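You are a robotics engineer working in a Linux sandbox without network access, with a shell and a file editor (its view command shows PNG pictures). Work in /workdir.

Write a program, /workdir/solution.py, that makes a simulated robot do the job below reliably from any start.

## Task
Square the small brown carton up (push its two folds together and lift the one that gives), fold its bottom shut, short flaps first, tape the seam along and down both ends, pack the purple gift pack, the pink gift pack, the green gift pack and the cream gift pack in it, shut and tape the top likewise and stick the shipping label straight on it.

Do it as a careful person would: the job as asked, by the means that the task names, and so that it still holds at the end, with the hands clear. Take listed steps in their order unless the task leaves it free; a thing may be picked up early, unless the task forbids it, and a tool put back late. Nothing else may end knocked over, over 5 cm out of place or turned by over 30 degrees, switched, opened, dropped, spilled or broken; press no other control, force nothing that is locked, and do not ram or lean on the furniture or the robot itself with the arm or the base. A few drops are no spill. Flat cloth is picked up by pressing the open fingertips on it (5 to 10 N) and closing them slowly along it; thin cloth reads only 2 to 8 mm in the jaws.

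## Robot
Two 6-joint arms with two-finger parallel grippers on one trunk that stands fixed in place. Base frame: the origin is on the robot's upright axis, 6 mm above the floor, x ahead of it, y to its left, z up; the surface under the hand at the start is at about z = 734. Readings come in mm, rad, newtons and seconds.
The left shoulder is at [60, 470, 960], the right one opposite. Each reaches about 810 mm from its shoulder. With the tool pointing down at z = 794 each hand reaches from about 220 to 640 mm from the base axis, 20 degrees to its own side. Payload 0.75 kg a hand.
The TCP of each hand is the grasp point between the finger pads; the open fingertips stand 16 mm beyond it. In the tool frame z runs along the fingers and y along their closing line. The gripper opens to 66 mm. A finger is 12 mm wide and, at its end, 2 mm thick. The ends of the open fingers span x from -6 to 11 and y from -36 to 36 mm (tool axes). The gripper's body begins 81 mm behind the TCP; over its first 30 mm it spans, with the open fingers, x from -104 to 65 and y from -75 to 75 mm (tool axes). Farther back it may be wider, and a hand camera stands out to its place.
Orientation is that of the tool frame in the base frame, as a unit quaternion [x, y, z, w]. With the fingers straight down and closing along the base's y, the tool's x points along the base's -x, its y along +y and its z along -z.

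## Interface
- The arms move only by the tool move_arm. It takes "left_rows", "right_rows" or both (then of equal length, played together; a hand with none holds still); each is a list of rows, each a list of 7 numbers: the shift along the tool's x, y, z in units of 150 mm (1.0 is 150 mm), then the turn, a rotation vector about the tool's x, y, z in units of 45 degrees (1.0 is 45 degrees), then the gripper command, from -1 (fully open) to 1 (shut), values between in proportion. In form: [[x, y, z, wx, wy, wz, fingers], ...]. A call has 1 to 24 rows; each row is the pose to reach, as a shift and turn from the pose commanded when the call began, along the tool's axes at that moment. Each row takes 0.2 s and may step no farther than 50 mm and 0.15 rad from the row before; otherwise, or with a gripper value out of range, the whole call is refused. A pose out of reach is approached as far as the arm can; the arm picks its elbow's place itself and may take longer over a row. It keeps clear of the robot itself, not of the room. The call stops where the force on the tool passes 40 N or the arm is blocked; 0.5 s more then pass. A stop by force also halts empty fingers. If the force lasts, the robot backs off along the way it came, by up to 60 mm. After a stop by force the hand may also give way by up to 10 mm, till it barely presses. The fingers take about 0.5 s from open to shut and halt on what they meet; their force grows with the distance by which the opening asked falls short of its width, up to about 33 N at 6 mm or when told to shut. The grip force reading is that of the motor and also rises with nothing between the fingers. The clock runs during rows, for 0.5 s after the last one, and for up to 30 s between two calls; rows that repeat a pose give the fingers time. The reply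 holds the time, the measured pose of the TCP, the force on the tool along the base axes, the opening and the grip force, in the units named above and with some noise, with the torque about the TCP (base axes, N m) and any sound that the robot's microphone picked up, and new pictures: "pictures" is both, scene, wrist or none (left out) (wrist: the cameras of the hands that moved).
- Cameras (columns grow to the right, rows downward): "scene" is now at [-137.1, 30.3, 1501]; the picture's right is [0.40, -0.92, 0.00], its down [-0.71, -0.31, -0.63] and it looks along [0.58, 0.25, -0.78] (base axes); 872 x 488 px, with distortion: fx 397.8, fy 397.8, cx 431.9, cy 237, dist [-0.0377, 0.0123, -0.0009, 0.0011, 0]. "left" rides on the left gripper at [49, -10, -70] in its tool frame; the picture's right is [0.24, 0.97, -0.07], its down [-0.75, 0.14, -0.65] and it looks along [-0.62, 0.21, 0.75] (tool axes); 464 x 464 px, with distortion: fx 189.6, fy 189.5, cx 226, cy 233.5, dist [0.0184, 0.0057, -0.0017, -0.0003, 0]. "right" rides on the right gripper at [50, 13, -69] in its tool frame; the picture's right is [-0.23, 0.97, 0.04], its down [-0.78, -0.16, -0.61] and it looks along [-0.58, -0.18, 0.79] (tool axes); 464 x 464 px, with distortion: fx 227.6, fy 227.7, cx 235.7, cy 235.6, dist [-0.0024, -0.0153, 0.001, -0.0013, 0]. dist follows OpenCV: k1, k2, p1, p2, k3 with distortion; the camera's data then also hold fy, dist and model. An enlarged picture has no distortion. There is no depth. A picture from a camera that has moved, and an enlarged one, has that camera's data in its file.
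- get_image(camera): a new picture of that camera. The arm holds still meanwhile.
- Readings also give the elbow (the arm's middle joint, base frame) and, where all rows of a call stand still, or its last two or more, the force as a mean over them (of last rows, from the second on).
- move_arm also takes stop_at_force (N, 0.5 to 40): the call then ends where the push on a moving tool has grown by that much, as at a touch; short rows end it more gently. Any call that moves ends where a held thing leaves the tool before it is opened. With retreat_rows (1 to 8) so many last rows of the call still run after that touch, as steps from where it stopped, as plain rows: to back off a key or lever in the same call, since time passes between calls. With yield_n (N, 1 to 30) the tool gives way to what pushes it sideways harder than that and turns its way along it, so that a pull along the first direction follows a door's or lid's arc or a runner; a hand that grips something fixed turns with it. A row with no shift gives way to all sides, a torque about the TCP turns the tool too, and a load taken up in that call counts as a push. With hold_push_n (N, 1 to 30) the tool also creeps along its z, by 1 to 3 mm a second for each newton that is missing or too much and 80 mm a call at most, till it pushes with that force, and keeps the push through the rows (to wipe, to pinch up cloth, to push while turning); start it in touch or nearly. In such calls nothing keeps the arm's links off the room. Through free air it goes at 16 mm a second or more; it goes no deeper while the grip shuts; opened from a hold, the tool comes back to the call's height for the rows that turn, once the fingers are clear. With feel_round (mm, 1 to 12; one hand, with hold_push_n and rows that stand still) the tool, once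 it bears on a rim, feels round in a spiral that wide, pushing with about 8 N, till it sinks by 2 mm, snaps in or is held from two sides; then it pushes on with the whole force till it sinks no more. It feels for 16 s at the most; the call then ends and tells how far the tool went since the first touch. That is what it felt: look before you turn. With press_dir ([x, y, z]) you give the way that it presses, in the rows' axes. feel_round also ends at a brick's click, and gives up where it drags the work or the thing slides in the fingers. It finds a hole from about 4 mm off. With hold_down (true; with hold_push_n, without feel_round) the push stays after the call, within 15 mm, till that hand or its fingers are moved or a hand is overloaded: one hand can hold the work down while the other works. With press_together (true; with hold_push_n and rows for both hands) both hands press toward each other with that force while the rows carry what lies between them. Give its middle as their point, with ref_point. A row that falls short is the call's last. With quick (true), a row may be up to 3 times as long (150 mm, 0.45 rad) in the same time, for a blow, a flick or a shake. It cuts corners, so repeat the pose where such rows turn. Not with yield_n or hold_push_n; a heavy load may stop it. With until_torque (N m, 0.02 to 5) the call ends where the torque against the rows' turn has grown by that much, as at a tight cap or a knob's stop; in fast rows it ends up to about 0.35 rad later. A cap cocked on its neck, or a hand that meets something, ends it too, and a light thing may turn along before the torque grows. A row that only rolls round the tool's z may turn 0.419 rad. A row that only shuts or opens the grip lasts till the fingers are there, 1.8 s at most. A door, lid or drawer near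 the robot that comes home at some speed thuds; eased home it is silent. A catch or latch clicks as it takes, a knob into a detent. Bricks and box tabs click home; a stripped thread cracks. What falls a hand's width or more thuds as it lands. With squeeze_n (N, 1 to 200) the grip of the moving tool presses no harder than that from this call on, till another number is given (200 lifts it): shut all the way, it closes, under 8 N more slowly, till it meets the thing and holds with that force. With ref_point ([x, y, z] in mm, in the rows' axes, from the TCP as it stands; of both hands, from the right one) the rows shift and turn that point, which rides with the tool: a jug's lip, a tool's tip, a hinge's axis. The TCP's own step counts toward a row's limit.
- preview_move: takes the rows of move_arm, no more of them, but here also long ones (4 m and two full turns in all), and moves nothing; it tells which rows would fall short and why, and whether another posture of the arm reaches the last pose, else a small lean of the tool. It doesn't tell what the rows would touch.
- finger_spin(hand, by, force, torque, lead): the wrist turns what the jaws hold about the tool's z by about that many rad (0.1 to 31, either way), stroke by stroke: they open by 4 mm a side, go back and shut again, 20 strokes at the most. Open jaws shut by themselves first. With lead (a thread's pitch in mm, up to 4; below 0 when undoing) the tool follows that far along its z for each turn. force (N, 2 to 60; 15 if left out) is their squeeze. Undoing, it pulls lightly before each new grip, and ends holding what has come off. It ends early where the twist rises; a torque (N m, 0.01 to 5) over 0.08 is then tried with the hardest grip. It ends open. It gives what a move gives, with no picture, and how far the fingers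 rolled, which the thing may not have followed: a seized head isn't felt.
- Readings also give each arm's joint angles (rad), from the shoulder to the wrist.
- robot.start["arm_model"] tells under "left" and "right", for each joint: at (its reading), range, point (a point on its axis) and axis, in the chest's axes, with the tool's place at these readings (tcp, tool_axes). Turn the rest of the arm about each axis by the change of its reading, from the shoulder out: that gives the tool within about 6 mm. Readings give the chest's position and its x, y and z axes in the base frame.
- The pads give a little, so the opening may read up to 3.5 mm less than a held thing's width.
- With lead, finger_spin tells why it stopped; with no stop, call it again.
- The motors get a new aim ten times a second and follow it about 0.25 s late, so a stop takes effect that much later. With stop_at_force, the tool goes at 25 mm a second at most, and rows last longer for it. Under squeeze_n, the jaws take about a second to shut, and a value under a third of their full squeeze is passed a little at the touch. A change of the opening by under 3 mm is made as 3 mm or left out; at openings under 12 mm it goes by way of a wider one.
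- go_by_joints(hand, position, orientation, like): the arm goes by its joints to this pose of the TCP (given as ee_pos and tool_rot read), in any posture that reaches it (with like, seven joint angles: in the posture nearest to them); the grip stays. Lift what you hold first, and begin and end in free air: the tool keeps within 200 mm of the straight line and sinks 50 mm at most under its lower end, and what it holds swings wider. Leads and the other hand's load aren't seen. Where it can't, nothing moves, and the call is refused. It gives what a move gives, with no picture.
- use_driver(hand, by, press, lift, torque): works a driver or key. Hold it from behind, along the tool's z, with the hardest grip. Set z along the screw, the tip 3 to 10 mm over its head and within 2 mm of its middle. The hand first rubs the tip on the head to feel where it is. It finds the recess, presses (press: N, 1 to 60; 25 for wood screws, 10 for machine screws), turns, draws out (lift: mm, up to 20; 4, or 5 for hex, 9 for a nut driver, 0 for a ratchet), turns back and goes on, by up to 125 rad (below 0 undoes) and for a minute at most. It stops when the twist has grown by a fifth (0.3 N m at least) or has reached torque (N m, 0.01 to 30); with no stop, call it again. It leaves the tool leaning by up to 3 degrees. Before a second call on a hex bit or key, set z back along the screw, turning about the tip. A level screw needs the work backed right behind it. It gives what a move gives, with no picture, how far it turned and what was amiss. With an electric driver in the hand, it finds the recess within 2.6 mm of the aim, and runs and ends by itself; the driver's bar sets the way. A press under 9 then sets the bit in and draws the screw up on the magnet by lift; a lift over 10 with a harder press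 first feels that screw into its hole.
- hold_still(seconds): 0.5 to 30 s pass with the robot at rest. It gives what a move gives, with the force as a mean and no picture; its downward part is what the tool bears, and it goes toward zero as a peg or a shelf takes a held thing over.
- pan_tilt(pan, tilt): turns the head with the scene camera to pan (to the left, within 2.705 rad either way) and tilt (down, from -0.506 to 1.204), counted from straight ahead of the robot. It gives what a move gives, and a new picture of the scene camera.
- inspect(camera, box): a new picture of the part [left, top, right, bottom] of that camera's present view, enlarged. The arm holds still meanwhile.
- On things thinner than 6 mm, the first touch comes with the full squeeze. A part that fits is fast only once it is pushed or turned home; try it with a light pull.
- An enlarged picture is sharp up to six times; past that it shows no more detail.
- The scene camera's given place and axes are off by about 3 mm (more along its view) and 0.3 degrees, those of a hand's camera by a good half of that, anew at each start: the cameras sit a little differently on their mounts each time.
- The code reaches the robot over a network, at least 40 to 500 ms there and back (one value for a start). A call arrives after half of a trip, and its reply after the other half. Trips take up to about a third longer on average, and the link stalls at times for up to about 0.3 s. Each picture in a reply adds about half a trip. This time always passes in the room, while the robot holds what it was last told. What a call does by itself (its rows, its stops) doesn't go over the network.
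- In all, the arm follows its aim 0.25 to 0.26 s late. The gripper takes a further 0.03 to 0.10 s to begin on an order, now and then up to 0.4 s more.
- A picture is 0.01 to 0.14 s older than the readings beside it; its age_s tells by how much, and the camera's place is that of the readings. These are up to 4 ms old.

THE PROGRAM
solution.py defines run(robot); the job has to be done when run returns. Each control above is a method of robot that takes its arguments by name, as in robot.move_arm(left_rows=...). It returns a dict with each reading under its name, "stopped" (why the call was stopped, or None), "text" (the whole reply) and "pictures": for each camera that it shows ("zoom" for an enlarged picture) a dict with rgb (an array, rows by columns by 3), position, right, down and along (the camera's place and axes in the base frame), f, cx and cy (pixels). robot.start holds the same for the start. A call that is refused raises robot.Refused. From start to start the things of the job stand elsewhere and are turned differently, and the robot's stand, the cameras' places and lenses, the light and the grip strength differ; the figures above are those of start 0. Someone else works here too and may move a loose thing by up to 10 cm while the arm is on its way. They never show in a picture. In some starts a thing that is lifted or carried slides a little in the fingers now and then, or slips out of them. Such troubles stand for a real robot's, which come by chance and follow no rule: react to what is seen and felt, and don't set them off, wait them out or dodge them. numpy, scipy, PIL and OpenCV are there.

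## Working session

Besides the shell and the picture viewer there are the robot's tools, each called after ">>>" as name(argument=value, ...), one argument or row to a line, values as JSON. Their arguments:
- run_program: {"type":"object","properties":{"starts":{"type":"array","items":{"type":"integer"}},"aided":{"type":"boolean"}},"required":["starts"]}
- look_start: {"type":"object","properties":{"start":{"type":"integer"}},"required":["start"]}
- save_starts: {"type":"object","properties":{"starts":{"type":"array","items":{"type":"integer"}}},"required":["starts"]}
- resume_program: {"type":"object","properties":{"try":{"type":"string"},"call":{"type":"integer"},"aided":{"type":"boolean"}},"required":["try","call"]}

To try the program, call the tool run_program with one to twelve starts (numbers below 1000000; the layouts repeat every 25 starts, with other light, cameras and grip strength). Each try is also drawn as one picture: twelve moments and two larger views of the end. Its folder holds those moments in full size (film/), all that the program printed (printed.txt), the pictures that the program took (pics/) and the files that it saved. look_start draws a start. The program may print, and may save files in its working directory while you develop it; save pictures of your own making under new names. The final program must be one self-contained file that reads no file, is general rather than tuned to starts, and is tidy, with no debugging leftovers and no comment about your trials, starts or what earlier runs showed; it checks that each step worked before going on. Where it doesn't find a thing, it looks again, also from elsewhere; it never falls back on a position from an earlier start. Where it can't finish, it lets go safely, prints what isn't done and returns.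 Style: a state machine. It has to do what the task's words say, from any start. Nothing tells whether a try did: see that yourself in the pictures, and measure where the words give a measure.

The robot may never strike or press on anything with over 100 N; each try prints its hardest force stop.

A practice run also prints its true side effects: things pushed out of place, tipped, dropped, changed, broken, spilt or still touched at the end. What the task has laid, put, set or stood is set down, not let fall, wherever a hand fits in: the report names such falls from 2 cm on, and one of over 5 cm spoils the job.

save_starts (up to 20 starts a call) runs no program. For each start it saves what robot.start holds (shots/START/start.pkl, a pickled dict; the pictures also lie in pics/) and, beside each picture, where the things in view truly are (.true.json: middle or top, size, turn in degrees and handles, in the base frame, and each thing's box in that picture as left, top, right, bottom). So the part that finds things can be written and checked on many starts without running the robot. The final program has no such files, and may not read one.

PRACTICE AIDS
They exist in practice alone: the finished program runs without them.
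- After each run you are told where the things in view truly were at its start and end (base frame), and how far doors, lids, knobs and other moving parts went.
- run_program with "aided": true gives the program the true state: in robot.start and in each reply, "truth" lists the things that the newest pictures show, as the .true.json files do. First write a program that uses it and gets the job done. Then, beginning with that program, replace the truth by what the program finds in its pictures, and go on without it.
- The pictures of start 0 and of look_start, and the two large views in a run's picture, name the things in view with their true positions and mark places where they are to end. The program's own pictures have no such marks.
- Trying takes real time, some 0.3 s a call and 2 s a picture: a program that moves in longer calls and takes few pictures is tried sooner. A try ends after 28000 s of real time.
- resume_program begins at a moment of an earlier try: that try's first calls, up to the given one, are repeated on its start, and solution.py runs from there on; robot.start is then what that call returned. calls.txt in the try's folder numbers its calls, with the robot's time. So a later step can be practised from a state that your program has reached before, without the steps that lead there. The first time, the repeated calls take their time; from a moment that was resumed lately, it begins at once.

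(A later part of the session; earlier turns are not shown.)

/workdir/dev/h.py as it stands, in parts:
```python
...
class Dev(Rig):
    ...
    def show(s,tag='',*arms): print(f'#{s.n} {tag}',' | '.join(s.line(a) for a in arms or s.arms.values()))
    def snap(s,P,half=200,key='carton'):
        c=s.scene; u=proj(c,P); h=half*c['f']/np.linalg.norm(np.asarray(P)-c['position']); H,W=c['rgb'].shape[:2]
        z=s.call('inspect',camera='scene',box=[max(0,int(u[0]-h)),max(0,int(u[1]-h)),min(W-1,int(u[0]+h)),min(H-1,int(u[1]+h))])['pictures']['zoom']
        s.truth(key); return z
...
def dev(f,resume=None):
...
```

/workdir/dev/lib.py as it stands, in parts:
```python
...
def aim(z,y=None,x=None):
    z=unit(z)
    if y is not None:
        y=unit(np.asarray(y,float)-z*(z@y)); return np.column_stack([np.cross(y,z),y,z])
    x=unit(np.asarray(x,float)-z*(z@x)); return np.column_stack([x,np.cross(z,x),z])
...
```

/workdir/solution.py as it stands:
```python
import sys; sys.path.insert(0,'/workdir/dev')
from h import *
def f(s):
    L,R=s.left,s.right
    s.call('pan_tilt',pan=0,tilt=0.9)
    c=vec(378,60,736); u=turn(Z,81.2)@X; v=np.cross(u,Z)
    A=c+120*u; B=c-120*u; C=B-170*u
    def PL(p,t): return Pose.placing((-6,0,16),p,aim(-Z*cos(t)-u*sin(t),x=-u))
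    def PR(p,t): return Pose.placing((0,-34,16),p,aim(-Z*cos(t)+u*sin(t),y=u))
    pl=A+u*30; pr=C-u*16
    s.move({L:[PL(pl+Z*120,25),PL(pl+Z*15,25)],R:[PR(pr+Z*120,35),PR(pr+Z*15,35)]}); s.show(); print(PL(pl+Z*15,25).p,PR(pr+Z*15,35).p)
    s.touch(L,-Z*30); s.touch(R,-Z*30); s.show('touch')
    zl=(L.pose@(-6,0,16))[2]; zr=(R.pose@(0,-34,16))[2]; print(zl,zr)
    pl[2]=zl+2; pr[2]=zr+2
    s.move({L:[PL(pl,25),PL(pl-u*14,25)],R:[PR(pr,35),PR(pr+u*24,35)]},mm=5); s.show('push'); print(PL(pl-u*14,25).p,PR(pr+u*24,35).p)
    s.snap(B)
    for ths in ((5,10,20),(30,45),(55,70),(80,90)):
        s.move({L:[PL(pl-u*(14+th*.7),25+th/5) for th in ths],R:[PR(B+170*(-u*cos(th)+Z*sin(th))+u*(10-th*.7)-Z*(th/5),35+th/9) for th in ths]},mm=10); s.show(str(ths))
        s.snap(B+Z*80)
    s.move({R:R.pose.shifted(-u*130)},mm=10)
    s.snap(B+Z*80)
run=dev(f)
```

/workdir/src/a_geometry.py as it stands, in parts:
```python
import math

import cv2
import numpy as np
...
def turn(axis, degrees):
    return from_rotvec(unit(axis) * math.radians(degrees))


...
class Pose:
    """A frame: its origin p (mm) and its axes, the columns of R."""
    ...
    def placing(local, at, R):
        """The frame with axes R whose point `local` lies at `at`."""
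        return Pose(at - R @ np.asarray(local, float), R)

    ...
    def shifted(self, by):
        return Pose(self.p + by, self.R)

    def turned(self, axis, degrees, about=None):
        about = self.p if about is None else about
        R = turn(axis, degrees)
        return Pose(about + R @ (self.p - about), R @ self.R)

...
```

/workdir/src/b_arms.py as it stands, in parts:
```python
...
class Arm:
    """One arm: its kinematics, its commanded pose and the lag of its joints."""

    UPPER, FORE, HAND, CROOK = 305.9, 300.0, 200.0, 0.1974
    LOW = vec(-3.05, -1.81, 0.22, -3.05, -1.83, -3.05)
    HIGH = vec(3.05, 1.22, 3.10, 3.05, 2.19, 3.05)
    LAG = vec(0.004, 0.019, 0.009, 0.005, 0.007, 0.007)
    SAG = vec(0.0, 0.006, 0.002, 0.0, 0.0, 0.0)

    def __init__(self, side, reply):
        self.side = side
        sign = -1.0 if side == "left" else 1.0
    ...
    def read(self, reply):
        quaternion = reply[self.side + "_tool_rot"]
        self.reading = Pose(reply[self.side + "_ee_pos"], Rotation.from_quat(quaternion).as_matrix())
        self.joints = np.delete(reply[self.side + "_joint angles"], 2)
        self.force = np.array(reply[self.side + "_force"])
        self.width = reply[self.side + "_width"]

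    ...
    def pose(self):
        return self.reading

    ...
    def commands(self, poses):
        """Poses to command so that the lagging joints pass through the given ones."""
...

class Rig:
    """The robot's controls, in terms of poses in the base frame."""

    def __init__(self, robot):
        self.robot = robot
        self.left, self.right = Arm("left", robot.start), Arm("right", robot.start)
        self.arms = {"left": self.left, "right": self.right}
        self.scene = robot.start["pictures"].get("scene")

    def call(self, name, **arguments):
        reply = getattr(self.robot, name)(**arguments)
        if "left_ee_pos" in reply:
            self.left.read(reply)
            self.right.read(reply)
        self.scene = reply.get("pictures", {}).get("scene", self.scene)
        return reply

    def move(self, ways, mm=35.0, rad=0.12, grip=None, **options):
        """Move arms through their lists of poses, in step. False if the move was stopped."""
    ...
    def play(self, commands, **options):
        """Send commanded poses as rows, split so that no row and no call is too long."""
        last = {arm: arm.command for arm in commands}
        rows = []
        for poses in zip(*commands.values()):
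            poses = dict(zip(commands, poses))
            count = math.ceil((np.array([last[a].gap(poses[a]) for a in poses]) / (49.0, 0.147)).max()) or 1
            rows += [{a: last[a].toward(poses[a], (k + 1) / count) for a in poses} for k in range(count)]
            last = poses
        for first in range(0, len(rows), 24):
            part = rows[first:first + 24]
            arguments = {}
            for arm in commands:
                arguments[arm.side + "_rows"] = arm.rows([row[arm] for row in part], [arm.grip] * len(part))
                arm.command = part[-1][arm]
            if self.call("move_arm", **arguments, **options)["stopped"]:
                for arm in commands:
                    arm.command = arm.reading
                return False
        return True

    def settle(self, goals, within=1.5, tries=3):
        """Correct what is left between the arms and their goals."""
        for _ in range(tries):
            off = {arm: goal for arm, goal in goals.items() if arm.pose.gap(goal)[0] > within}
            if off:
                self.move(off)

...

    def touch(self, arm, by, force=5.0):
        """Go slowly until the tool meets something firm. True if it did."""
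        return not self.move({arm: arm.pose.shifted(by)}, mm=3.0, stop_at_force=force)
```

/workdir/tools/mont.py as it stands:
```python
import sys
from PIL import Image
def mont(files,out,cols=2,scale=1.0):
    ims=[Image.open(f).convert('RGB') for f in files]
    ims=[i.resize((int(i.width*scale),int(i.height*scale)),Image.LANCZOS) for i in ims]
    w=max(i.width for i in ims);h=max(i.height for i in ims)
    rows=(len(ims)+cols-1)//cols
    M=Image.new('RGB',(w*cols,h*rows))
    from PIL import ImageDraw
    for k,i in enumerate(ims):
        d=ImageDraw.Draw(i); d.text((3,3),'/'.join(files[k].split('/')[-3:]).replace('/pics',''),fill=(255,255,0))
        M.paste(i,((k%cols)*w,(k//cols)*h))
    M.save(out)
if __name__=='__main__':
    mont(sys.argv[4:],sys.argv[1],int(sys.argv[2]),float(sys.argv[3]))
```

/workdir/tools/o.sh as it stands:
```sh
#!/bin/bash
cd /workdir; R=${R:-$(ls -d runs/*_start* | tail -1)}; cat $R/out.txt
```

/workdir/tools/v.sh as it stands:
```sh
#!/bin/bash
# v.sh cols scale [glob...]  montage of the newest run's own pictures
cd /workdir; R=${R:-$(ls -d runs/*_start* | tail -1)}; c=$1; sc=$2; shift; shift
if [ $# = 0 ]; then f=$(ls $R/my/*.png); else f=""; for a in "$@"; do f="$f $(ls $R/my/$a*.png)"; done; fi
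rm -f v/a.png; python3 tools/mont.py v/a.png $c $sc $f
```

View /workdir/v/a.png

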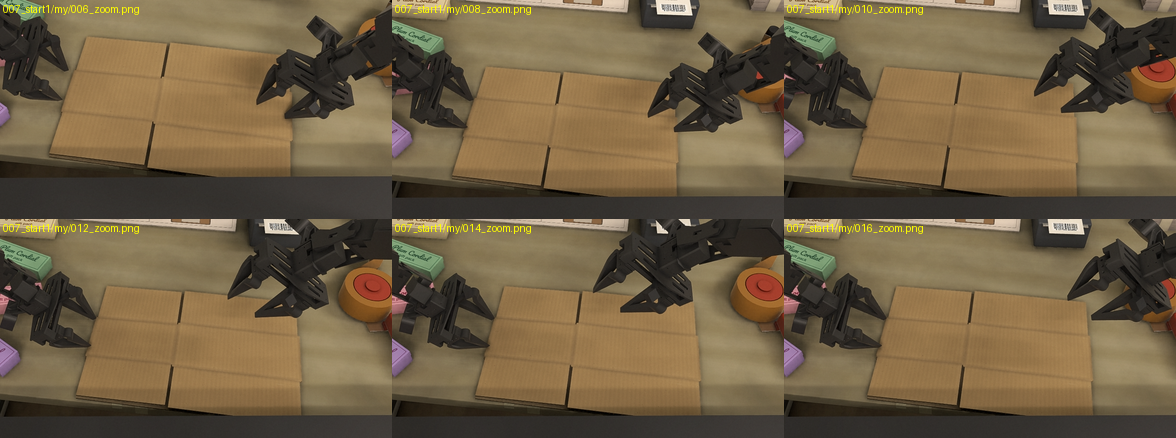

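```bash
cd /workdir; grep -A1 '^#[34] ' runs/007_start1/full.txt; sed -i 's/UPPER, FORE, HAND, CROOK = 305.9, 300.0, 200.0, 0.1974/UPPER, FORE, HAND, CROOK = 305.8, 300.0, 199.7, 0.1959/; s/def touch(self, arm, by, force=5.0)/def touch(self, arm, by, force=10.0)/' src/b_arms.py; sed -i 's/pl=A+u\*30; pr=C-u\*16/pl=A+u*30; pr=C-u*22/; s/pr+u\*24/pr+u*30/g; s/u\*14,/u*22,/g; s/(14+th/(22+th/' solution.py
```

```text
#3 t=7.6 move_arm l p[399,212,750] e[-2,4,15] F[2,-2,-2] w65.9 q[27,34,110,42,36,73]
   !! ["stopped in row 7 (left hand): the force on the tool changed by as much as was asked; the commanded pose now lies on the row's line, as far along as the tool got"]
#4 t=9.2 move_arm r p[336,-222,781] e[-3,1,29] F[3,1,-2] w65.9 q[27,22,134,87,28,-45]
   !! ["stopped in row 4 (right hand): the force on the tool changed by as much as was asked; the commanded pose now lies on the row's line, as far along as the tool got"]
```

>>> run_program(
  starts=[1],
  aided=true,
)

```text
start 1: the program ran to its end; ended at 28 s after 16 calls; force stops 1, the hardest at 45 N; side effects: the hand isn't clear of order carton; picture: runs/008_start1/film.png
truly, at the start (base frame, mm): small brown carton middle [378.0, 60.0, 737.0], turned -99.0 degrees; purple gift pack middle [364.0, 347.0, 752.0], turned -127.0 degrees; small brown carton inside top [334.0, 67.0, 824.0], turned -99.0 degrees; pink gift pack middle [479.0, 327.0, 752.0], turned -82.0 degrees; green gift pack middle [597.0, 325.0, 752.0], turned -115.0 degrees; cream gift pack middle [710.0, 328.0, 752.0], turned -96.0 degrees; shipping label middle [672.0, -265.0, 811.0], turned -93.0 degrees; small brown carton back wall middle [352.0, -108.0, 747.0], turned to 178.0 degrees (shut 90.0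, open 0.0); small brown carton back bottom flap middle [260.0, -94.0, 747.0], turned to 0.0 degrees (shut 90.0, open 0.0); small brown carton back top flap middle [445.0, -122.0, 747.0], turned to 0.0 degrees (shut 90.0, open 0.0); small brown carton left wall middle [383.0, 95.0, 744.0], turned to 2.0 degrees (shut 90.0, open 0.0); small brown carton front bottom flap middle [285.0, 74.0, 737.0], turned to 0.0 degrees (shut 90.0, open 0.0); small brown carton front top flap middle [471.0, 46.0, 737.0], turned to 0.0 degrees (shut 90.0, open 0.0); small brown carton left bottom flap middle [294.0, 108.0, 744.0], turned to 0.0 degrees (shut 90.0, open 0.0); small brown carton left top flap middle [472.0, 81.0, 744.0], turned to 0.0 degrees (shut 90.0, open 0.0); red tape gun middle [443.0, -438.0, 765.0], turned 4.0 degrees
truly, at the end (base frame, mm): small brown carton middle [385.0, 15.0, 737.0], turned -94.0 degrees; purple gift pack middle [364.0, 347.0, 752.0], turned -127.0 degrees; small brown carton inside top [341.0, 18.0, 824.0], turned -94.0 degrees; pink gift pack middle [479.0, 327.0, 752.0], turned -82.0 degrees; green gift pack middle [597.0, 325.0, 752.0], turned -115.0 degrees; cream gift pack middle [710.0, 328.0, 752.0], turned -96.0 degrees; shipping label middle [672.0, -265.0, 811.0], turned -93.0 degrees; small brown carton left wall middle [388.0, 50.0, 744.0], turned to 2.0 degrees (shut 90.0, open 0.0); small brown carton left top flap middle [477.0, 44.0, 744.0], turned to 0.3 degrees (shut 90.0, open 0.0); small brown carton left bottom flap middle [298.0, 55.0, 744.0], turned to 0.3 degrees (shut 90.0, open 0.0); small brown carton front top flap middle [479.0, 9.0, 737.0], turned to -0.1 degrees (shut 90.0, open 0.0); small brown carton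 front bottom flap middle [292.0, 21.0, 737.0], turned to -0.0 degrees (shut 90.0, open 0.0); small brown carton right wall middle [372.0, -190.0, 741.0], turned to 2.0 degrees (shut 90.0, open 0.0); small brown carton right bottom flap middle [282.0, -184.0, 740.0], turned to -0.2 degrees (shut 90.0, open 0.0); small brown carton back wall middle [374.0, -155.0, 747.0], turned to 178.0 degrees (shut 90.0, open 0.0); small brown carton back bottom flap middle [281.0, -149.0, 747.0], turned to 0.5 degrees (shut 90.0, open 0.0)
truly, parts that move: small brown carton back wall turns from 90 (shut) to 0 (open) degrees: 178 at the start, 178 to 178 on the way, 178 at the end; small brown carton back bottom flap turns from 90 (shut) to 0 (open) degrees: 0 at the start, 0 to 0.5 on the way, 0.5 at the end; small brown carton back top flap turns from 90 (shut) to 0 (open) degrees: 0 at the start, 0 to 0.5 on the way, 0.5 at the end; small brown carton left wall turns from 90 (shut) to 0 (open) degrees: 2 at the start, 2 to 2 on the way, 2 at the end; small brown carton front bottom flap turns from 90 (shut) to 0 (open) degrees: 0 at the start, 0 to 0 on the way, -0 at the end; small brown carton front top flap turns from 90 (shut) to 0 (open) degrees: 0 at the start, -0.1 to 0 on the way, -0.1 at the end; small brown carton left bottom flap turns from 90 (shut) to 0 (open) degrees: 0 at the start, 0 to 0.3 on the way, 0.3 at the end; small brown carton left top flap turns from 90 (shut) to 0 (open) degrees: 0 at the start, 0 to 0.3 on the way, 0.3 at the end
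```

```bash
cd /workdir; tools/o.sh; tools/v.sh 3 0.45 '*zoom'
```

```text
#2  l p[401,214,769] e[5,3,8] F[1,-1,2] w65.9 q[26,31,110,40,38,75] | r p[335,-227,787] e[4,7,10] F[-1,0,2] w65.9 q[27,20,134,84,28,-42]
[401.2 209.5 768. ] [ 333.1 -229.9  783.6]
#4 touch l p[399,212,748] e[0,0,0] F[-1,2,3] w65.9 q[27,34,110,43,36,72] | r p[343,-223,769] e[0,0,0] F[0,-2,6] w65.5 q[27,25,133,93,28,-50]
731.354443091631 735.9197738672108
#5 push l p[403,192,753] e[3,6,6] F[-6,9,7] w65.9 q[29,35,107,42,36,76] | r p[339,-205,769] e[-1,-6,2] F[-5,-10,4] w65.9 q[30,25,131,89,26,-44]
[397.8 187.8 750.4] [ 337.7 -200.2  770.5]
#6 TRUTH [ [380,64,737] yaw -99.0 tilt 0] bbf=0 btf=0 bw=178 fbf=0 ftf=0 lbf=0 ltf=0 lw=2 rbf=-0
#7 (5, 10, 20) l p[398,174,752] e[8,4,7] F[-3,7,7] w65.9 q[30,36,107,50,36,69] | r p[337,-205,822] e[-1,-2,-9] F[3,-1,-4] w65.9 q[29,15,132,76,29,-30]
#8 TRUTH [ [377,48,756] yaw -98.0 tilt 9] bbf=0 btf=0 bw=178 fbf=0 ftf=0 lbf=0 ltf=0 lw=2 rbf=-0
#9 (30, 45) l p[393,157,751] e[6,3,7] F[-3,7,9] w65.9 q[30,38,107,59,38,62] | r p[338,-184,885] e[-5,-5,-10] F[1,-1,-5] w65.9 q[32,7,129,64,33,-12]
#10 TRUTH [ [376,36,779] yaw -97.0 tilt 20] bbf=0 btf=0 bw=178 ftf=0 lbf=0 ltf=0 lw=2 rbf=-0 rw=2
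#11 (55, 70) l p[392,144,751] e[3,3,5] F[-4,7,7] w65.9 q[30,39,106,67,40,55] | r p[346,-142,918] e[-2,-4,3] F[-4,-8,2] w65.9 q[36,7,122,60,34,-2]
#12 TRUTH [ [379,30,796] yaw -96.0 tilt 29] bbf=0 btf=0 bw=178 lbf=0 ltf=0 lw=2 rbf=-0 rtf=-0 rw=2
#13   !! ['stopped in row 6 (right hand): the force on the tool passed its limit at 45 N (the readings are from after the stop); the commanded pose is now the measured one']
#13 (80, 90) l p[396,146,751] e[0,0,0] F[1,2,4] w65.9 q[29,40,106,69,41,51] | r p[367,-130,938] e[0,0,0] F[1,2,0] w65.9 q[36,7,118,59,33,0]
#14 TRUTH [ [387,36,800] yaw -94.0 tilt 32] bbf=0 btf=0 bw=178 lbf=0 ltf=0 lw=2 rbf=-0 rtf=-0 rw=2
#16 TRUTH [ [385,15,737] yaw -94.0 tilt 0] bbf=0 btf=0 bw=178 fbf=-0 ftf=-0 lbf=0 ltf=0 lw=2 rbf=-0
```

View /workdir/v/a.png

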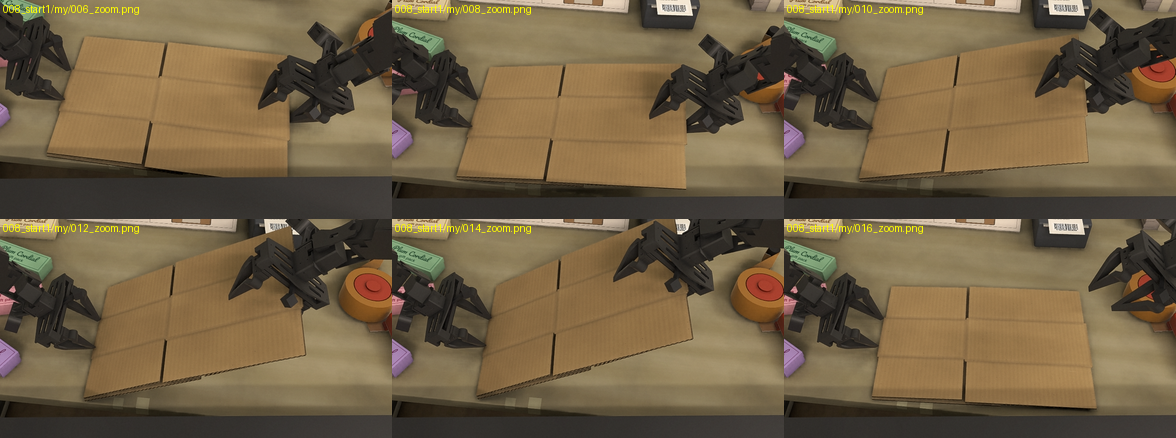

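```bash
cd /workdir; python3 - <<'E'
s=open('src/b_arms.py').read()
old=s[s.index('            if self.call("move_arm", **arguments, **options)["stopped"]:'):s.index('    def settle')]
new='''            stopped = self.call("move_arm", **arguments, **options)["stopped"]
            if stopped:
                for arm in commands:
                    arm.halted(stopped, [before[arm]] + [row[arm] for row in part])
                return False
        return True

'''
s=s.replace(old,new).replace("            arguments = {}\n            for arm in commands:","            before = {arm: arm.command for arm in commands}\n            arguments = {}\n            for arm in commands:")
s=s.replace('''

class Rig:''','''
    def halted(self, why, commands):
        """Work out what is commanded after a stop."""
        self.command = self.reading
        row = re.search(r"in row (\\d+)", why)
        if row and "row's line" in why:
            k = min(int(row.group(1)), len(commands) - 1)
            along = commands[k].p - commands[k - 1].p
            part = (self.reading.p - commands[k].p) @ along / max(along @ along, 1e-6)
            self.command = commands[k].shifted(part * along)


class Rig:''')
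open('src/b_arms.py','w').write(s)
s=open('src/a_geometry.py').read().replace("import math\n","import math\nimport re\n"); open('src/a_geometry.py','w').write(s)
s=open('solution.py').read()
a=s.index("    s.snap(B)\n")
s=s[:a]+'''    s.move({R:PR(pr+u*30+Z*15,35)},mm=5)
    for k in range(9):
        ok=s.play({L:[L.command.shifted(-u*2)],R:[R.command.shifted(u*2)]}); s.show(); s.snap(B)
        if not ok or s.T['small brown carton left wall']['now']>8: break
run=dev(f)
'''
open('solution.py','w').write(s)
E
```

```text
(no output)
```

>>> run_program(
  starts=[1],
  aided=true,
)

```text
start 1: the program ran to its end; ended at 28 s after 24 calls; force stops 0; side effects: order carton back is still touched; order carton left is still touched; order carton right is still touched; picture: runs/009_start1/film.png
truly, at the start (base frame, mm): small brown carton middle [378.0, 60.0, 737.0], turned -99.0 degrees; purple gift pack middle [364.0, 347.0, 752.0], turned -127.0 degrees; small brown carton inside top [334.0, 67.0, 824.0], turned -99.0 degrees; pink gift pack middle [479.0, 327.0, 752.0], turned -82.0 degrees; green gift pack middle [597.0, 325.0, 752.0], turned -115.0 degrees; cream gift pack middle [710.0, 328.0, 752.0], turned -96.0 degrees; shipping label middle [672.0, -265.0, 811.0], turned -93.0 degrees; small brown carton back wall middle [352.0, -108.0, 747.0], turned to 178.0 degrees (shut 90.0, open 0.0); small brown carton back bottom flap middle [260.0, -94.0, 747.0], turned to 0.0 degrees (shut 90.0, open 0.0); small brown carton back top flap middle [445.0, -122.0, 747.0], turned to 0.0 degrees (shut 90.0, open 0.0); small brown carton left wall middle [383.0, 95.0, 744.0], turned to 2.0 degrees (shut 90.0, open 0.0); small brown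 carton front bottom flap middle [285.0, 74.0, 737.0], turned to 0.0 degrees (shut 90.0, open 0.0); small brown carton front top flap middle [471.0, 46.0, 737.0], turned to 0.0 degrees (shut 90.0, open 0.0); small brown carton left bottom flap middle [294.0, 108.0, 744.0], turned to 0.0 degrees (shut 90.0, open 0.0); small brown carton left top flap middle [472.0, 81.0, 744.0], turned to 0.0 degrees (shut 90.0, open 0.0); red tape gun middle [443.0, -438.0, 765.0], turned 4.0 degrees
truly, at the end (base frame, mm): small brown carton middle [381.0, 52.0, 756.0], turned -98.0 degrees; purple gift pack middle [364.0, 347.0, 752.0], turned -127.0 degrees; small brown carton inside top [338.0, 72.0, 841.0], turned -98.0 degrees; pink gift pack middle [479.0, 327.0, 752.0], turned -82.0 degrees; green gift pack middle [597.0, 325.0, 752.0], turned -115.0 degrees; cream gift pack middle [710.0, 328.0, 752.0], turned -96.0 degrees; shipping label middle [672.0, -265.0, 811.0], turned -93.0 degrees; small brown carton back wall middle [357.0, -112.0, 791.0], turned to 178.0 degrees (shut 90.0, open 0.0); small brown carton right bottom flap middle [263.0, -135.0, 790.0], turned to -0.0 degrees (shut 90.0, open 0.0); small brown carton left wall middle [386.0, 88.0, 757.0], turned to 2.0 degrees (shut 90.0, open 0.0); small brown carton back bottom flap middle [264.0, -99.0, 791.0], turned to 0.0 degrees (shut 90.0, open 0.0); small brown carton back top flap middle [450.0, -126.0, 791.0], turned to 0.0 degrees (shut 90.0, open 0.0); small brown carton left top flap middle [475.0, 75.0, 757.0], turned to 0.0 degrees (shut 90.0, open 0.0); small brown carton left bottom flap middle [297.0, 101.0, 757.0], turned to 0.0 degrees (shut 90.0, open 0.0); small brown carton front top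 flap middle [473.0, 39.0, 756.0], turned to 0.0 degrees (shut 90.0, open 0.0); small brown carton front bottom flap middle [288.0, 66.0, 756.0], turned to 0.0 degrees (shut 90.0, open 0.0)
truly, parts that move: small brown carton back wall turns from 90 (shut) to 0 (open) degrees: 178 at the start, 178 to 178 on the way, 178 at the end; small brown carton back bottom flap turns from 90 (shut) to 0 (open) degrees: 0 at the start, 0 to 0 on the way, 0 at the end; small brown carton back top flap turns from 90 (shut) to 0 (open) degrees: 0 at the start, 0 to 0 on the way, 0 at the end; small brown carton left wall turns from 90 (shut) to 0 (open) degrees: 2 at the start, 2 to 2 on the way, 2 at the end; small brown carton front bottom flap turns from 90 (shut) to 0 (open) degrees: 0 at the start, 0 to 0 on the way, 0 at the end; small brown carton front top flap turns from 90 (shut) to 0 (open) degrees: 0 at the start, 0 to 0 on the way, 0 at the end; small brown carton left bottom flap turns from 90 (shut) to 0 (open) degrees: 0 at the start, 0 to 0 on the way, 0 at the end; small brown carton left top flap turns from 90 (shut) to 0 (open) degrees: 0 at the start, 0 to 0 on the way, 0 at the end
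```

```bash
cd /workdir; tools/o.sh | sed 's/ q\[[^]]*\]//g; s/ [a-z][bt]f=-\?0//g'
```

```text
#2  l p[401,214,769] e[5,3,8] F[1,-1,2] w65.9 | r p[335,-227,787] e[4,7,10] F[-1,0,2] w65.9
[401.2 209.5 768. ] [ 333.1 -229.9  783.6]
#4 touch l p[399,211,749] e[0,2,0] F[-2,0,2] w65.9 | r p[343,-223,769] e[5,8,2] F[0,2,1] w65.5
731.861124790722 735.7227488341373
#5 push l p[404,196,753] e[5,10,6] F[-7,13,8] w65.9 | r p[344,-200,769] e[5,-1,2] F[-5,-12,3] w65.9
[397.8 187.8 750.9] [ 337.7 -200.2  770.3]
#7  l p[404,196,753] e[6,12,6] F[-5,15,9] w65.9 | r p[341,-199,785] e[5,-4,-8] F[3,-8,-4] w65.9
#8 TRUTH [ [381,70,742] yaw -99.0 tilt 2] bw=178 lw=2
#9  l p[404,196,753] e[6,14,6] F[-5,16,10] w65.9 | r p[340,-198,785] e[4,-5,-9] F[-1,-11,-4] w65.9
#10 TRUTH [ [380,70,742] yaw -100.0 tilt 2] bw=178 lw=2
#11  l p[405,196,753] e[6,16,6] F[-4,18,10] w65.9 | r p[340,-198,785] e[3,-7,-9] F[-2,-12,-2] w65.9
#12 TRUTH [ [380,70,742] yaw -100.0 tilt 2] bw=178 lw=2
#13  l p[404,191,754] e[6,13,6] F[-4,14,8] w65.9 | r p[338,-193,786] e[2,-5,-7] F[-3,-11,-2] w65.9
#14 TRUTH [ [380,66,745] yaw -100.0 tilt 4] bw=178 lw=2
#15  l p[404,191,754] e[7,15,6] F[-6,18,11] w65.9 | r p[340,-193,786] e[3,-6,-7] F[-3,-16,0] w65.9
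#16 TRUTH [ [381,66,745] yaw -99.0 tilt 4] bw=178 lw=2
#17  l p[404,191,754] e[7,17,6] F[-7,18,13] w65.9 | r p[341,-193,786] e[4,-8,-7] F[-4,-19,2] w65.9
#18 TRUTH [ [381,66,745] yaw -99.0 tilt 4] bw=178 lw=2
#19  l p[405,185,754] e[8,13,7] F[-3,11,7] w65.9 | r p[343,-186,790] e[5,-3,-4] F[-2,-7,0] w65.9
#20 TRUTH [ [382,58,752] yaw -98.0 tilt 7] bw=178 lw=2
#21  l p[402,178,754] e[5,8,7] F[-3,7,5] w65.9 | r p[340,-179,791] e[3,2,-2] F[-1,-4,-1] w65.9
#22 TRUTH [ [381,54,754] yaw -98.0 tilt 8] bw=178 lw=2
#23  l p[401,176,754] e[5,8,7] F[-3,8,6] w65.9 | r p[340,-177,792] e[2,2,-1] F[-2,-5,0] w65.9
#24 TRUTH [ [381,52,756] yaw -98.0 tilt 9] bw=178 lw=2
```

```bash
cd /workdir; cat > solution.py <<'E'
import sys; sys.path.insert(0,'/workdir/dev')
from h import *
def f(s):
    L,R=s.left,s.right
    s.call('pan_tilt',pan=0,tilt=0.9)
    c=vec(378,60,736); u=turn(Z,81.2)@X; v=np.cross(u,Z)
    A=c+120*u; B=c-120*u; C=B-170*u
    def PL(p,t): return Pose.placing((-6,0,16),p,aim(-Z*cos(t)-u*sin(t),x=-u))
    def PR(p,t): return Pose.placing((-6,0,16),p,aim(-Z*cos(t)+u*sin(t),x=u))
    pl=A+u*30; pr=C-u*32
    s.move({L:[PL(pl+Z*120,20),PL(pl+Z*15,20)],R:[PR(pr+Z*120,20),PR(pr+Z*15,20)]})
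    s.touch(L,-Z*30); s.touch(R,-Z*30); s.show('touch')
    zl=(L.pose@(-6,0,16))[2]; zr=(R.pose@(-6,0,16))[2]; print(zl,zr)
    pl[2]=zl+1.5; pr[2]=zr+1.5
    s.move({L:[PL(pl,20),PL(pl-u*20,20)],R:[PR(pr,20),PR(pr+u*22,20)]},mm=5); s.show('push')
    s.snap(B)
    for k in range(9):
        ok=s.play({L:[L.command.shifted(-u*3)],R:[R.command.shifted(u*3+Z*(10 if k<2 else 0))]}); s.show(); s.snap(B)
        if not ok or s.T['small brown carton left wall']['now']>8: break
run=dev(f)
E
cat > tools/o.sh <<'E'
#!/bin/bash
cd /workdir; R=${R:-$(ls -d runs/*_start* | tail -1)}
if [ "$1" = q ]; then cat $R/out.txt; else sed 's/ q\[[^]]*\]//g' $R/out.txt; fi | sed 's/ [a-z][bt]f=-\?0\b//g'
E
```

```text
(no output)
```

>>> run_program(
  starts=[1],
  aided=true,
)

```text
start 1: the program ran to its end; ended at 24 s after 20 calls; force stops 1, the hardest at 40 N; side effects: order carton is still touched; order carton right is still touched; order carton back is still touched; order carton left is still touched; picture: runs/010_start1/film.png
truly, at the start (base frame, mm): small brown carton middle [378.0, 60.0, 737.0], turned -99.0 degrees; purple gift pack middle [364.0, 347.0, 752.0], turned -127.0 degrees; small brown carton inside top [334.0, 67.0, 824.0], turned -99.0 degrees; pink gift pack middle [479.0, 327.0, 752.0], turned -82.0 degrees; green gift pack middle [597.0, 325.0, 752.0], turned -115.0 degrees; cream gift pack middle [710.0, 328.0, 752.0], turned -96.0 degrees; shipping label middle [672.0, -265.0, 811.0], turned -93.0 degrees; small brown carton back wall middle [352.0, -108.0, 747.0], turned to 178.0 degrees (shut 90.0, open 0.0); small brown carton back bottom flap middle [260.0, -94.0, 747.0], turned to 0.0 degrees (shut 90.0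, open 0.0); small brown carton back top flap middle [445.0, -122.0, 747.0], turned to 0.0 degrees (shut 90.0, open 0.0); small brown carton left wall middle [383.0, 95.0, 744.0], turned to 2.0 degrees (shut 90.0, open 0.0); small brown carton front bottom flap middle [285.0, 74.0, 737.0], turned to 0.0 degrees (shut 90.0, open 0.0); small brown carton front top flap middle [471.0, 46.0, 737.0], turned to 0.0 degrees (shut 90.0, open 0.0); small brown carton left bottom flap middle [294.0, 108.0, 744.0], turned to 0.0 degrees (shut 90.0, open 0.0); small brown carton left top flap middle [472.0, 81.0, 744.0], turned to 0.0 degrees (shut 90.0, open 0.0); red tape gun middle [443.0, -438.0, 765.0], turned 4.0 degrees
truly, at the end (base frame, mm): small brown carton middle [374.0, 65.0, 738.0], turned -96.0 degrees; purple gift pack middle [364.0, 347.0, 752.0], turned -127.0 degrees; small brown carton inside top [330.0, 69.0, 824.0], turned -96.0 degrees; pink gift pack middle [479.0, 327.0, 752.0], turned -82.0 degrees; green gift pack middle [597.0, 325.0, 752.0], turned -115.0 degrees; cream gift pack middle [710.0, 328.0, 752.0], turned -96.0 degrees; shipping label middle [672.0, -265.0, 811.0], turned -93.0 degrees; small brown carton left wall middle [377.0, 100.0, 747.0], turned to 3.3 degrees (shut 90.0, open 0.0); small brown carton left top flap middle [467.0, 91.0, 747.0], turned to 0.0 degrees (shut 90.0, open 0.0); small brown carton right bottom flap middle [264.0, -130.0, 742.0], turned to -0.0 degrees (shut 90.0, open 0.0); small brown carton back wall middle [357.0, -104.0, 751.0], turned to 176.7 degrees (shut 90.0, open 0.0); small brown carton left bottom flap middle [288.0, 109.0, 747.0], turned to 0.0 degrees (shut 90.0, open 0.0); small brown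 carton front top flap middle [467.0, 56.0, 738.0], turned to 0.0 degrees (shut 90.0, open 0.0); small brown carton back bottom flap middle [264.0, -95.0, 751.0], turned to 0.0 degrees (shut 90.0, open 0.0); small brown carton back top flap middle [451.0, -113.0, 751.0], turned to 0.0 degrees (shut 90.0, open 0.0); small brown carton front bottom flap middle [281.0, 74.0, 738.0], turned to -0.0 degrees (shut 90.0, open 0.0)
truly, parts that move: small brown carton back wall turns from 90 (shut) to 0 (open) degrees: 178 at the start, 176.7 to 178 on the way, 176.7 at the end; small brown carton back bottom flap turns from 90 (shut) to 0 (open) degrees: 0 at the start, 0 to 0 on the way, 0 at the end; small brown carton back top flap turns from 90 (shut) to 0 (open) degrees: 0 at the start, 0 to 0 on the way, 0 at the end; small brown carton left wall turns from 90 (shut) to 0 (open) degrees: 2 at the start, 2 to 3.3 on the way, 3.3 at the end; small brown carton front bottom flap turns from 90 (shut) to 0 (open) degrees: 0 at the start, 0 to 0 on the way, -0 at the end; small brown carton front top flap turns from 90 (shut) to 0 (open) degrees: 0 at the start, 0 to 0 on the way, 0 at the end; small brown carton left bottom flap turns from 90 (shut) to 0 (open) degrees: 0 at the start, 0 to 0 on the way, 0 at the end; small brown carton left top flap turns from 90 (shut) to 0 (open) degrees: 0 at the start, 0 to 0 on the way, 0 at the end
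```

```bash
cd /workdir; tools/o.sh
```

```text
#4 touch l p[399,210,748] e[1,2,0] F[-2,2,5] w65.9 | r p[336,-249,752] e[6,8,2] F[2,1,3] w65.9
731.4135530798453 735.1200842324296
#5 push l p[405,197,751] e[5,11,4] F[-4,11,6] w65.9 | r p[341,-236,756] e[7,-1,5] F[-5,-14,8] w65.9
#6 TRUTH [ [372,67,739] yaw -95.0 tilt 1] bw=178 lw=2
#7  l p[407,197,750] e[8,14,3] F[-5,13,5] w65.9 | r p[338,-235,757] e[3,-4,-4] F[-2,-8,2] w65.9
#8 TRUTH [ [373,67,738] yaw -96.0 tilt 0] bw=178 lw=2
#9  l p[407,195,749] e[8,15,2] F[-6,15,6] w65.9 | r p[334,-236,761] e[-1,-7,-10] F[-1,-9,-5] w65.9
#10 TRUTH [ [373,65,738] yaw -96.0 tilt 0] bw=178 lw=2
#11  l p[407,195,749] e[9,18,2] F[-7,20,9] w65.9 | r p[335,-236,761] e[-1,-10,-9] F[-3,-15,-2] w65.9
#12 TRUTH [ [373,65,738] yaw -96.0 tilt 0] bw=177 lw=3
#13  l p[407,195,749] e[9,21,2] F[-8,24,11] w65.9 | r p[336,-236,762] e[0,-13,-9] F[-4,-22,-1] w65.9
#14 TRUTH [ [373,65,738] yaw -96.0 tilt 0] bw=177 lw=3
#15  l p[407,195,749] e[10,23,2] F[-8,27,11] w65.9 | r p[337,-235,762] e[1,-16,-9] F[-5,-26,0] w65.9
#16 TRUTH [ [373,65,738] yaw -96.0 tilt 0] bw=177 lw=3
#17  l p[407,195,749] e[11,26,2] F[-11,32,16] w65.9 | r p[339,-235,763] e[2,-18,-8] F[-8,-35,2] w65.9
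#18 TRUTH [ [374,65,738] yaw -96.0 tilt 0] bw=177 lw=3
#19   !! ['stopped in row 1 (left hand): the force on the tool passed its limit at 40 N (the readings are from after the stop); the commanded pose is now the measured one']
#19  l p[407,194,749] e[0,0,0] F[-3,2,7] w65.9 | r p[341,-236,763] e[0,0,0] F[1,-2,0] w65.9
#20 TRUTH [ [374,65,738] yaw -96.0 tilt 0] bw=177 lw=3
```

```bash
cd /workdir; cat > solution.py <<'E'
import sys; sys.path.insert(0,'/workdir/dev')
from h import *
def f(s):
    L,R=s.left,s.right
    u=turn(Z,83)@X; v=np.cross(u,Z); B=vec(374,65,736)-120*u
    l0,r0=L.command,R.command; tl=L.pose@(0,0,16); tr=R.pose@(0,0,16)
    def at(th):
        k=min(1,th/30)
        return (l0.turned(v,-max(0,th-20)*.35,tl).shifted(u*(18*k-0.5*max(0,th-20))),
                r0.turned(v,max(0,th-20)*.35,tr).shifted(170*(u*(1-cos(th))+Z*(sin(th)-sin(3)))-u*14*k-Z*th*.25))
    for ths in ((5,8,11),(15,20,25,30),(40,50,60),(70,80,90)):
        w=[at(t) for t in ths]
        ok=s.play({L:[a for a,b in w],R:[b for a,b in w]}); s.show(str(ths)); s.snap(B+Z*60)
        if not ok: return
    c=R.command
    s.move({R:R.pose.shifted(-u*100)},mm=10); s.snap(B+Z*60)
    s.call('hold_still',seconds=10); s.snap(B+Z*60)
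run=dev(f,('010',16))
E
```

```text
(no output)
```

>>> resume_program(
  try="010_start1",
  call=16,
  aided=true,
)

```text
start 1: the program ran to its end; ended at 43 s after 12 calls; force stops 0; side effects: order carton left is still touched; picture: runs/011_start1/film.png
truly, at the start (base frame, mm): small brown carton middle [378.0, 60.0, 737.0], turned -99.0 degrees; purple gift pack middle [364.0, 347.0, 752.0], turned -127.0 degrees; small brown carton inside top [334.0, 67.0, 824.0], turned -99.0 degrees; pink gift pack middle [479.0, 327.0, 752.0], turned -82.0 degrees; green gift pack middle [597.0, 325.0, 752.0], turned -115.0 degrees; cream gift pack middle [710.0, 328.0, 752.0], turned -96.0 degrees; shipping label middle [672.0, -265.0, 811.0], turned -93.0 degrees; small brown carton back wall middle [352.0, -108.0, 747.0], turned to 178.0 degrees (shut 90.0, open 0.0); small brown carton back bottom flap middle [260.0, -94.0, 747.0], turned to 0.0 degrees (shut 90.0, open 0.0); small brown carton back top flap middle [445.0, -122.0, 747.0], turned to 0.0 degrees (shut 90.0, open 0.0); small brown carton left wall middle [383.0, 95.0, 744.0], turned to 2.0 degrees (shut 90.0, open 0.0); small brown carton front bottom flap middle [285.0, 74.0, 737.0], turned to 0.0 degrees (shut 90.0, open 0.0); small brown carton front top flap middle [471.0, 46.0, 737.0], turned to 0.0 degrees (shut 90.0, open 0.0); small brown carton left bottom flap middle [294.0, 108.0, 744.0], turned to 0.0 degrees (shut 90.0, open 0.0); small brown carton left top flap middle [472.0, 81.0, 744.0], turned to 0.0 degrees (shut 90.0, open 0.0); red tape gun middle [443.0, -438.0, 765.0], turned 4.0 degrees
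truly, at the end (base frame, mm): small brown carton middle [370.0, 33.0, 745.0], turned -96.0 degrees; purple gift pack middle [364.0, 347.0, 752.0], turned -127.0 degrees; small brown carton inside top [325.0, 33.0, 831.0], turned -96.0 degrees; pink gift pack middle [479.0, 327.0, 752.0], turned -82.0 degrees; green gift pack middle [597.0, 325.0, 752.0], turned -115.0 degrees; cream gift pack middle [710.0, 328.0, 752.0], turned -96.0 degrees; shipping label middle [672.0, -265.0, 811.0], turned -93.0 degrees; small brown carton left wall middle [375.0, 79.0, 797.0], turned to 32.5 degrees (shut 90.0, open 0.0); small brown carton back wall middle [354.0, -115.0, 831.0], turned to 147.5 degrees (shut 90.0, open 0.0); small brown carton left top flap middle [465.0, 70.0, 797.0], turned to 0.0 degrees (shut 90.0, open 0.0); small brown carton back bottom flap middle [261.0, -105.0, 831.0], turned to 0.0 degrees (shut 90.0, open 0.0); small brown carton back top flap middle [448.0, -125.0, 831.0], turned to 0.0 degrees (shut 90.0, open 0.0); small brown carton left bottom flap middle [286.0, 89.0, 797.0], turned to 0.0 degrees (shut 90.0, open 0.0); small brown carton front top flap middle [464.0, 23.0, 745.0], turned to 0.0 degrees (shut 90.0, open 0.0); small brown carton right bottom flap middle [260.0, -151.0, 779.0], turned to -0.0 degrees (shut 90.0, open 0.0); small brown carton front bottom flap middle [277.0, 44.0, 745.0], turned to -0.0 degrees (shut 90.0, open 0.0)
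truly, parts that move: small brown carton back wall turns from 90 (shut) to 0 (open) degrees: 178 at the start, 76.9 to 178 on the way, 147.5 at the end; small brown carton back bottom flap turns from 90 (shut) to 0 (open) degrees: 0 at the start, 0 to 0 on the way, 0 at the end; small brown carton back top flap turns from 90 (shut) to 0 (open) degrees: 0 at the start, 0 to 0 on the way, 0 at the end; small brown carton left wall turns from 90 (shut) to 0 (open) degrees: 2 at the start, 2 to 103.1 on the way, 32.5 at the end; small brown carton front bottom flap turns from 90 (shut) to 0 (open) degrees: 0 at the start, 0 to 0 on the way, -0 at the end; small brown carton front top flap turns from 90 (shut) to 0 (open) degrees: 0 at the start, 0 to 0 on the way, 0 at the end; small brown carton left bottom flap turns from 90 (shut) to 0 (open) degrees: 0 at the start, 0 to 0 on the way, 0 at the end; small brown carton left top flap turns from 90 (shut) to 0 (open) degrees: 0 at the start, 0 to 0 on the way, 0 at the end
```

```bash
cd /workdir; tools/o.sh; tools/v.sh 3 0.45 '*zoom'; tail -3 $(ls -d runs/*| tail -1)/calls.txt
```

```text
#17 (5, 8, 11) l p[408,194,749] e[10,19,2] F[-2,19,11] w65.9 | r p[337,-234,777] e[0,-15,-14] F[-2,-18,-5] w65.9
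#18 TRUTH [ [373,65,738] yaw -96.0 tilt 0] bw=172 lw=8
#19 (15, 20, 25, 30) l p[406,195,749] e[8,13,1] F[2,10,7] w65.9 | r p[341,-217,832] e[2,-7,-8] F[-2,-8,-3] w65.9
#20 TRUTH [ [374,65,738] yaw -96.0 tilt 0] bw=152 lw=28
#21 (40, 50, 60) l p[409,188,753] e[12,17,1] F[3,15,2] w65.9 | r p[354,-157,902] e[9,-4,5] F[-1,-12,12] w65.9
#22 TRUTH [ [376,57,741] yaw -97.0 tilt 2] bw=116 lw=64 rw=64
#23 (70, 80, 90) l p[401,164,759] e[5,5,4] F[-1,1,1] w65.9 | r p[357,-80,920] e[2,-7,7] F[-3,-5,2] w65.9
#24 TRUTH [ [369,34,746] yaw -97.0 tilt 4] bw=77 lw=103 rw=103
#26 TRUTH [ [370,34,745] yaw -96.0 tilt 4] bw=148 lw=32
#28 TRUTH [ [370,33,745] yaw -96.0 tilt 4] bw=148 lw=32
26 31.6 s inspect
27 42.5 s hold_still
28 42.8 s inspect
```

View /workdir/v/a.png

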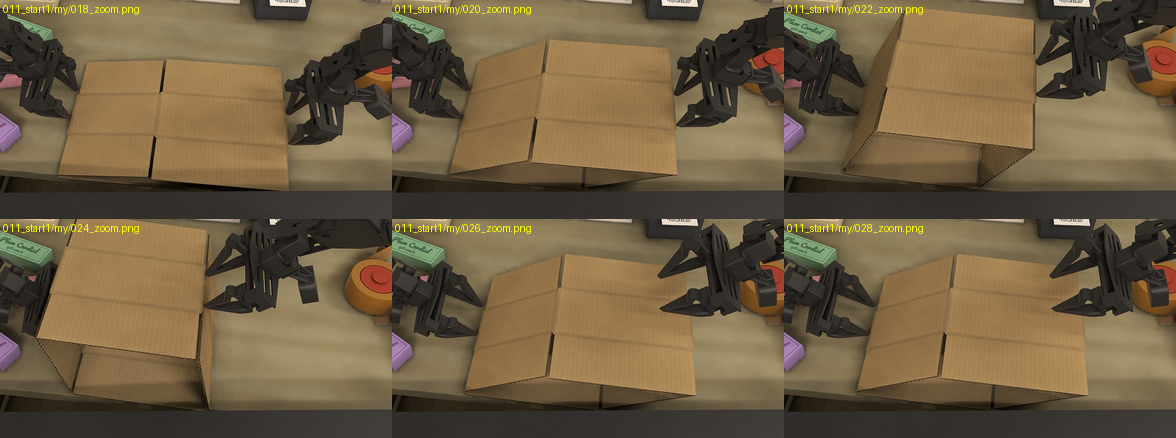

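```bash
cd /workdir; cat > solution.py <<'E'
import sys; sys.path.insert(0,'/workdir/dev')
from h import *
def f(s):
    L,R=s.left,s.right
    s.call('pan_tilt',pan=0,tilt=0.9)
    c=vec(378,60,736); u=turn(Z,81.2)@X; v=np.cross(u,Z)
    A=c+120*u; B=c-120*u; C=B-170*u
    def PL(p,t): return Pose.placing((-6,0,16),p,aim(-Z*cos(t)-u*sin(t),x=-u))
    def PR(p,t): return Pose.placing((0,-34,16),p,aim(-Z*cos(t)+u*sin(t),y=u))
    pl=A+u*36; pr=C-u*22
    s.move({L:[PL(pl+Z*120,20),PL(pl+Z*15,20)],R:[PR(pr+Z*120,17),PR(pr+Z*15,17)]})
    s.touch(L,-Z*30); s.touch(R,-Z*30)
    zl=(L.pose@(-6,0,16))[2]; zr=(R.pose@(0,-34,16))[2]; print(zl,zr)
    pl[2]=zl+1.5; pr[2]=zr+1.5
    s.move({L:[PL(pl,20),PL(pl-u*24,20)],R:[PR(pr,17),PR(pr+u*22,17)]},mm=5); s.show('push')
    for k in range(9):
        s.play({L:[L.command.shifted(-u*3)],R:[R.command.shifted(u*3+Z*(8 if k<2 else 0))]})
        if (L.force-R.force)@u>44: break
    s.show(); s.snap(B)
    l0,r0=L.command,R.command; tl=L.pose@(0,0,16); tr=R.pose@(0,-34,16)
    def at(th):
        k=min(1,th/30)
        return (l0.shifted(u*14*k), r0.shifted(170*(u*(1-cos(th))+Z*(sin(th)-sin(3)))-u*12*k))
    w=[at(t) for t in (5,8,11,15,20,25,30)]
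    s.play({L:[a for a,b in w],R:[b for a,b in w]}); s.show(); s.snap(B+Z*60)
    c=vec(*s.T['small brown carton']['centre'][:2],736); B=c-120*u; A=c+120*u
    pl=L.pose@(-6,0,16); pl[2]=zl+3
    ths=(40,50,60,70,80,88)
    s.move({L:[PL(pl,20+(th-30)*.4) for th in ths],R:[PR(B+170*(-u*cos(th)+Z*sin(th))-Z*10-u*2,17) for th in ths]},mm=15); s.show(); s.snap(B+Z*60)
    s.touch(R,-Z*20); s.show('hold'); s.snap(c+Z*60)
    top=c+u*40+Z*174
    s.move({L:[L.pose.shifted(u*20+Z*10),L.pose.shifted(u*40+Z*200),PL(top+Z*20,10)]}); s.touch(L,-Z*40); s.show('Ltop'); s.snap(c+Z*60)
    s.move({R:R.pose.shifted(-u*100+Z*30)}); s.snap(c+Z*60)
    th0=s.T['small brown carton left wall']['now']
    o=L.pose@(-6,0,16)-170*(-u*cos(th0)+Z*sin(th0))
    arc=lambda t,r=170:PL(o+r*(-u*cos(t)+Z*sin(t)),10)
    s.m['o']=o
    s.move({L:[arc(t,166) for t in range(95,151,5)]}); s.show('150'); s.snap(c+Z*60)
    s.move({L:[arc(t,172) for t in range(145,105,-5)]+[arc(110,220)]}); s.snap(c+Z*60)
run=dev(f)
E
```

```text
(no output)
```

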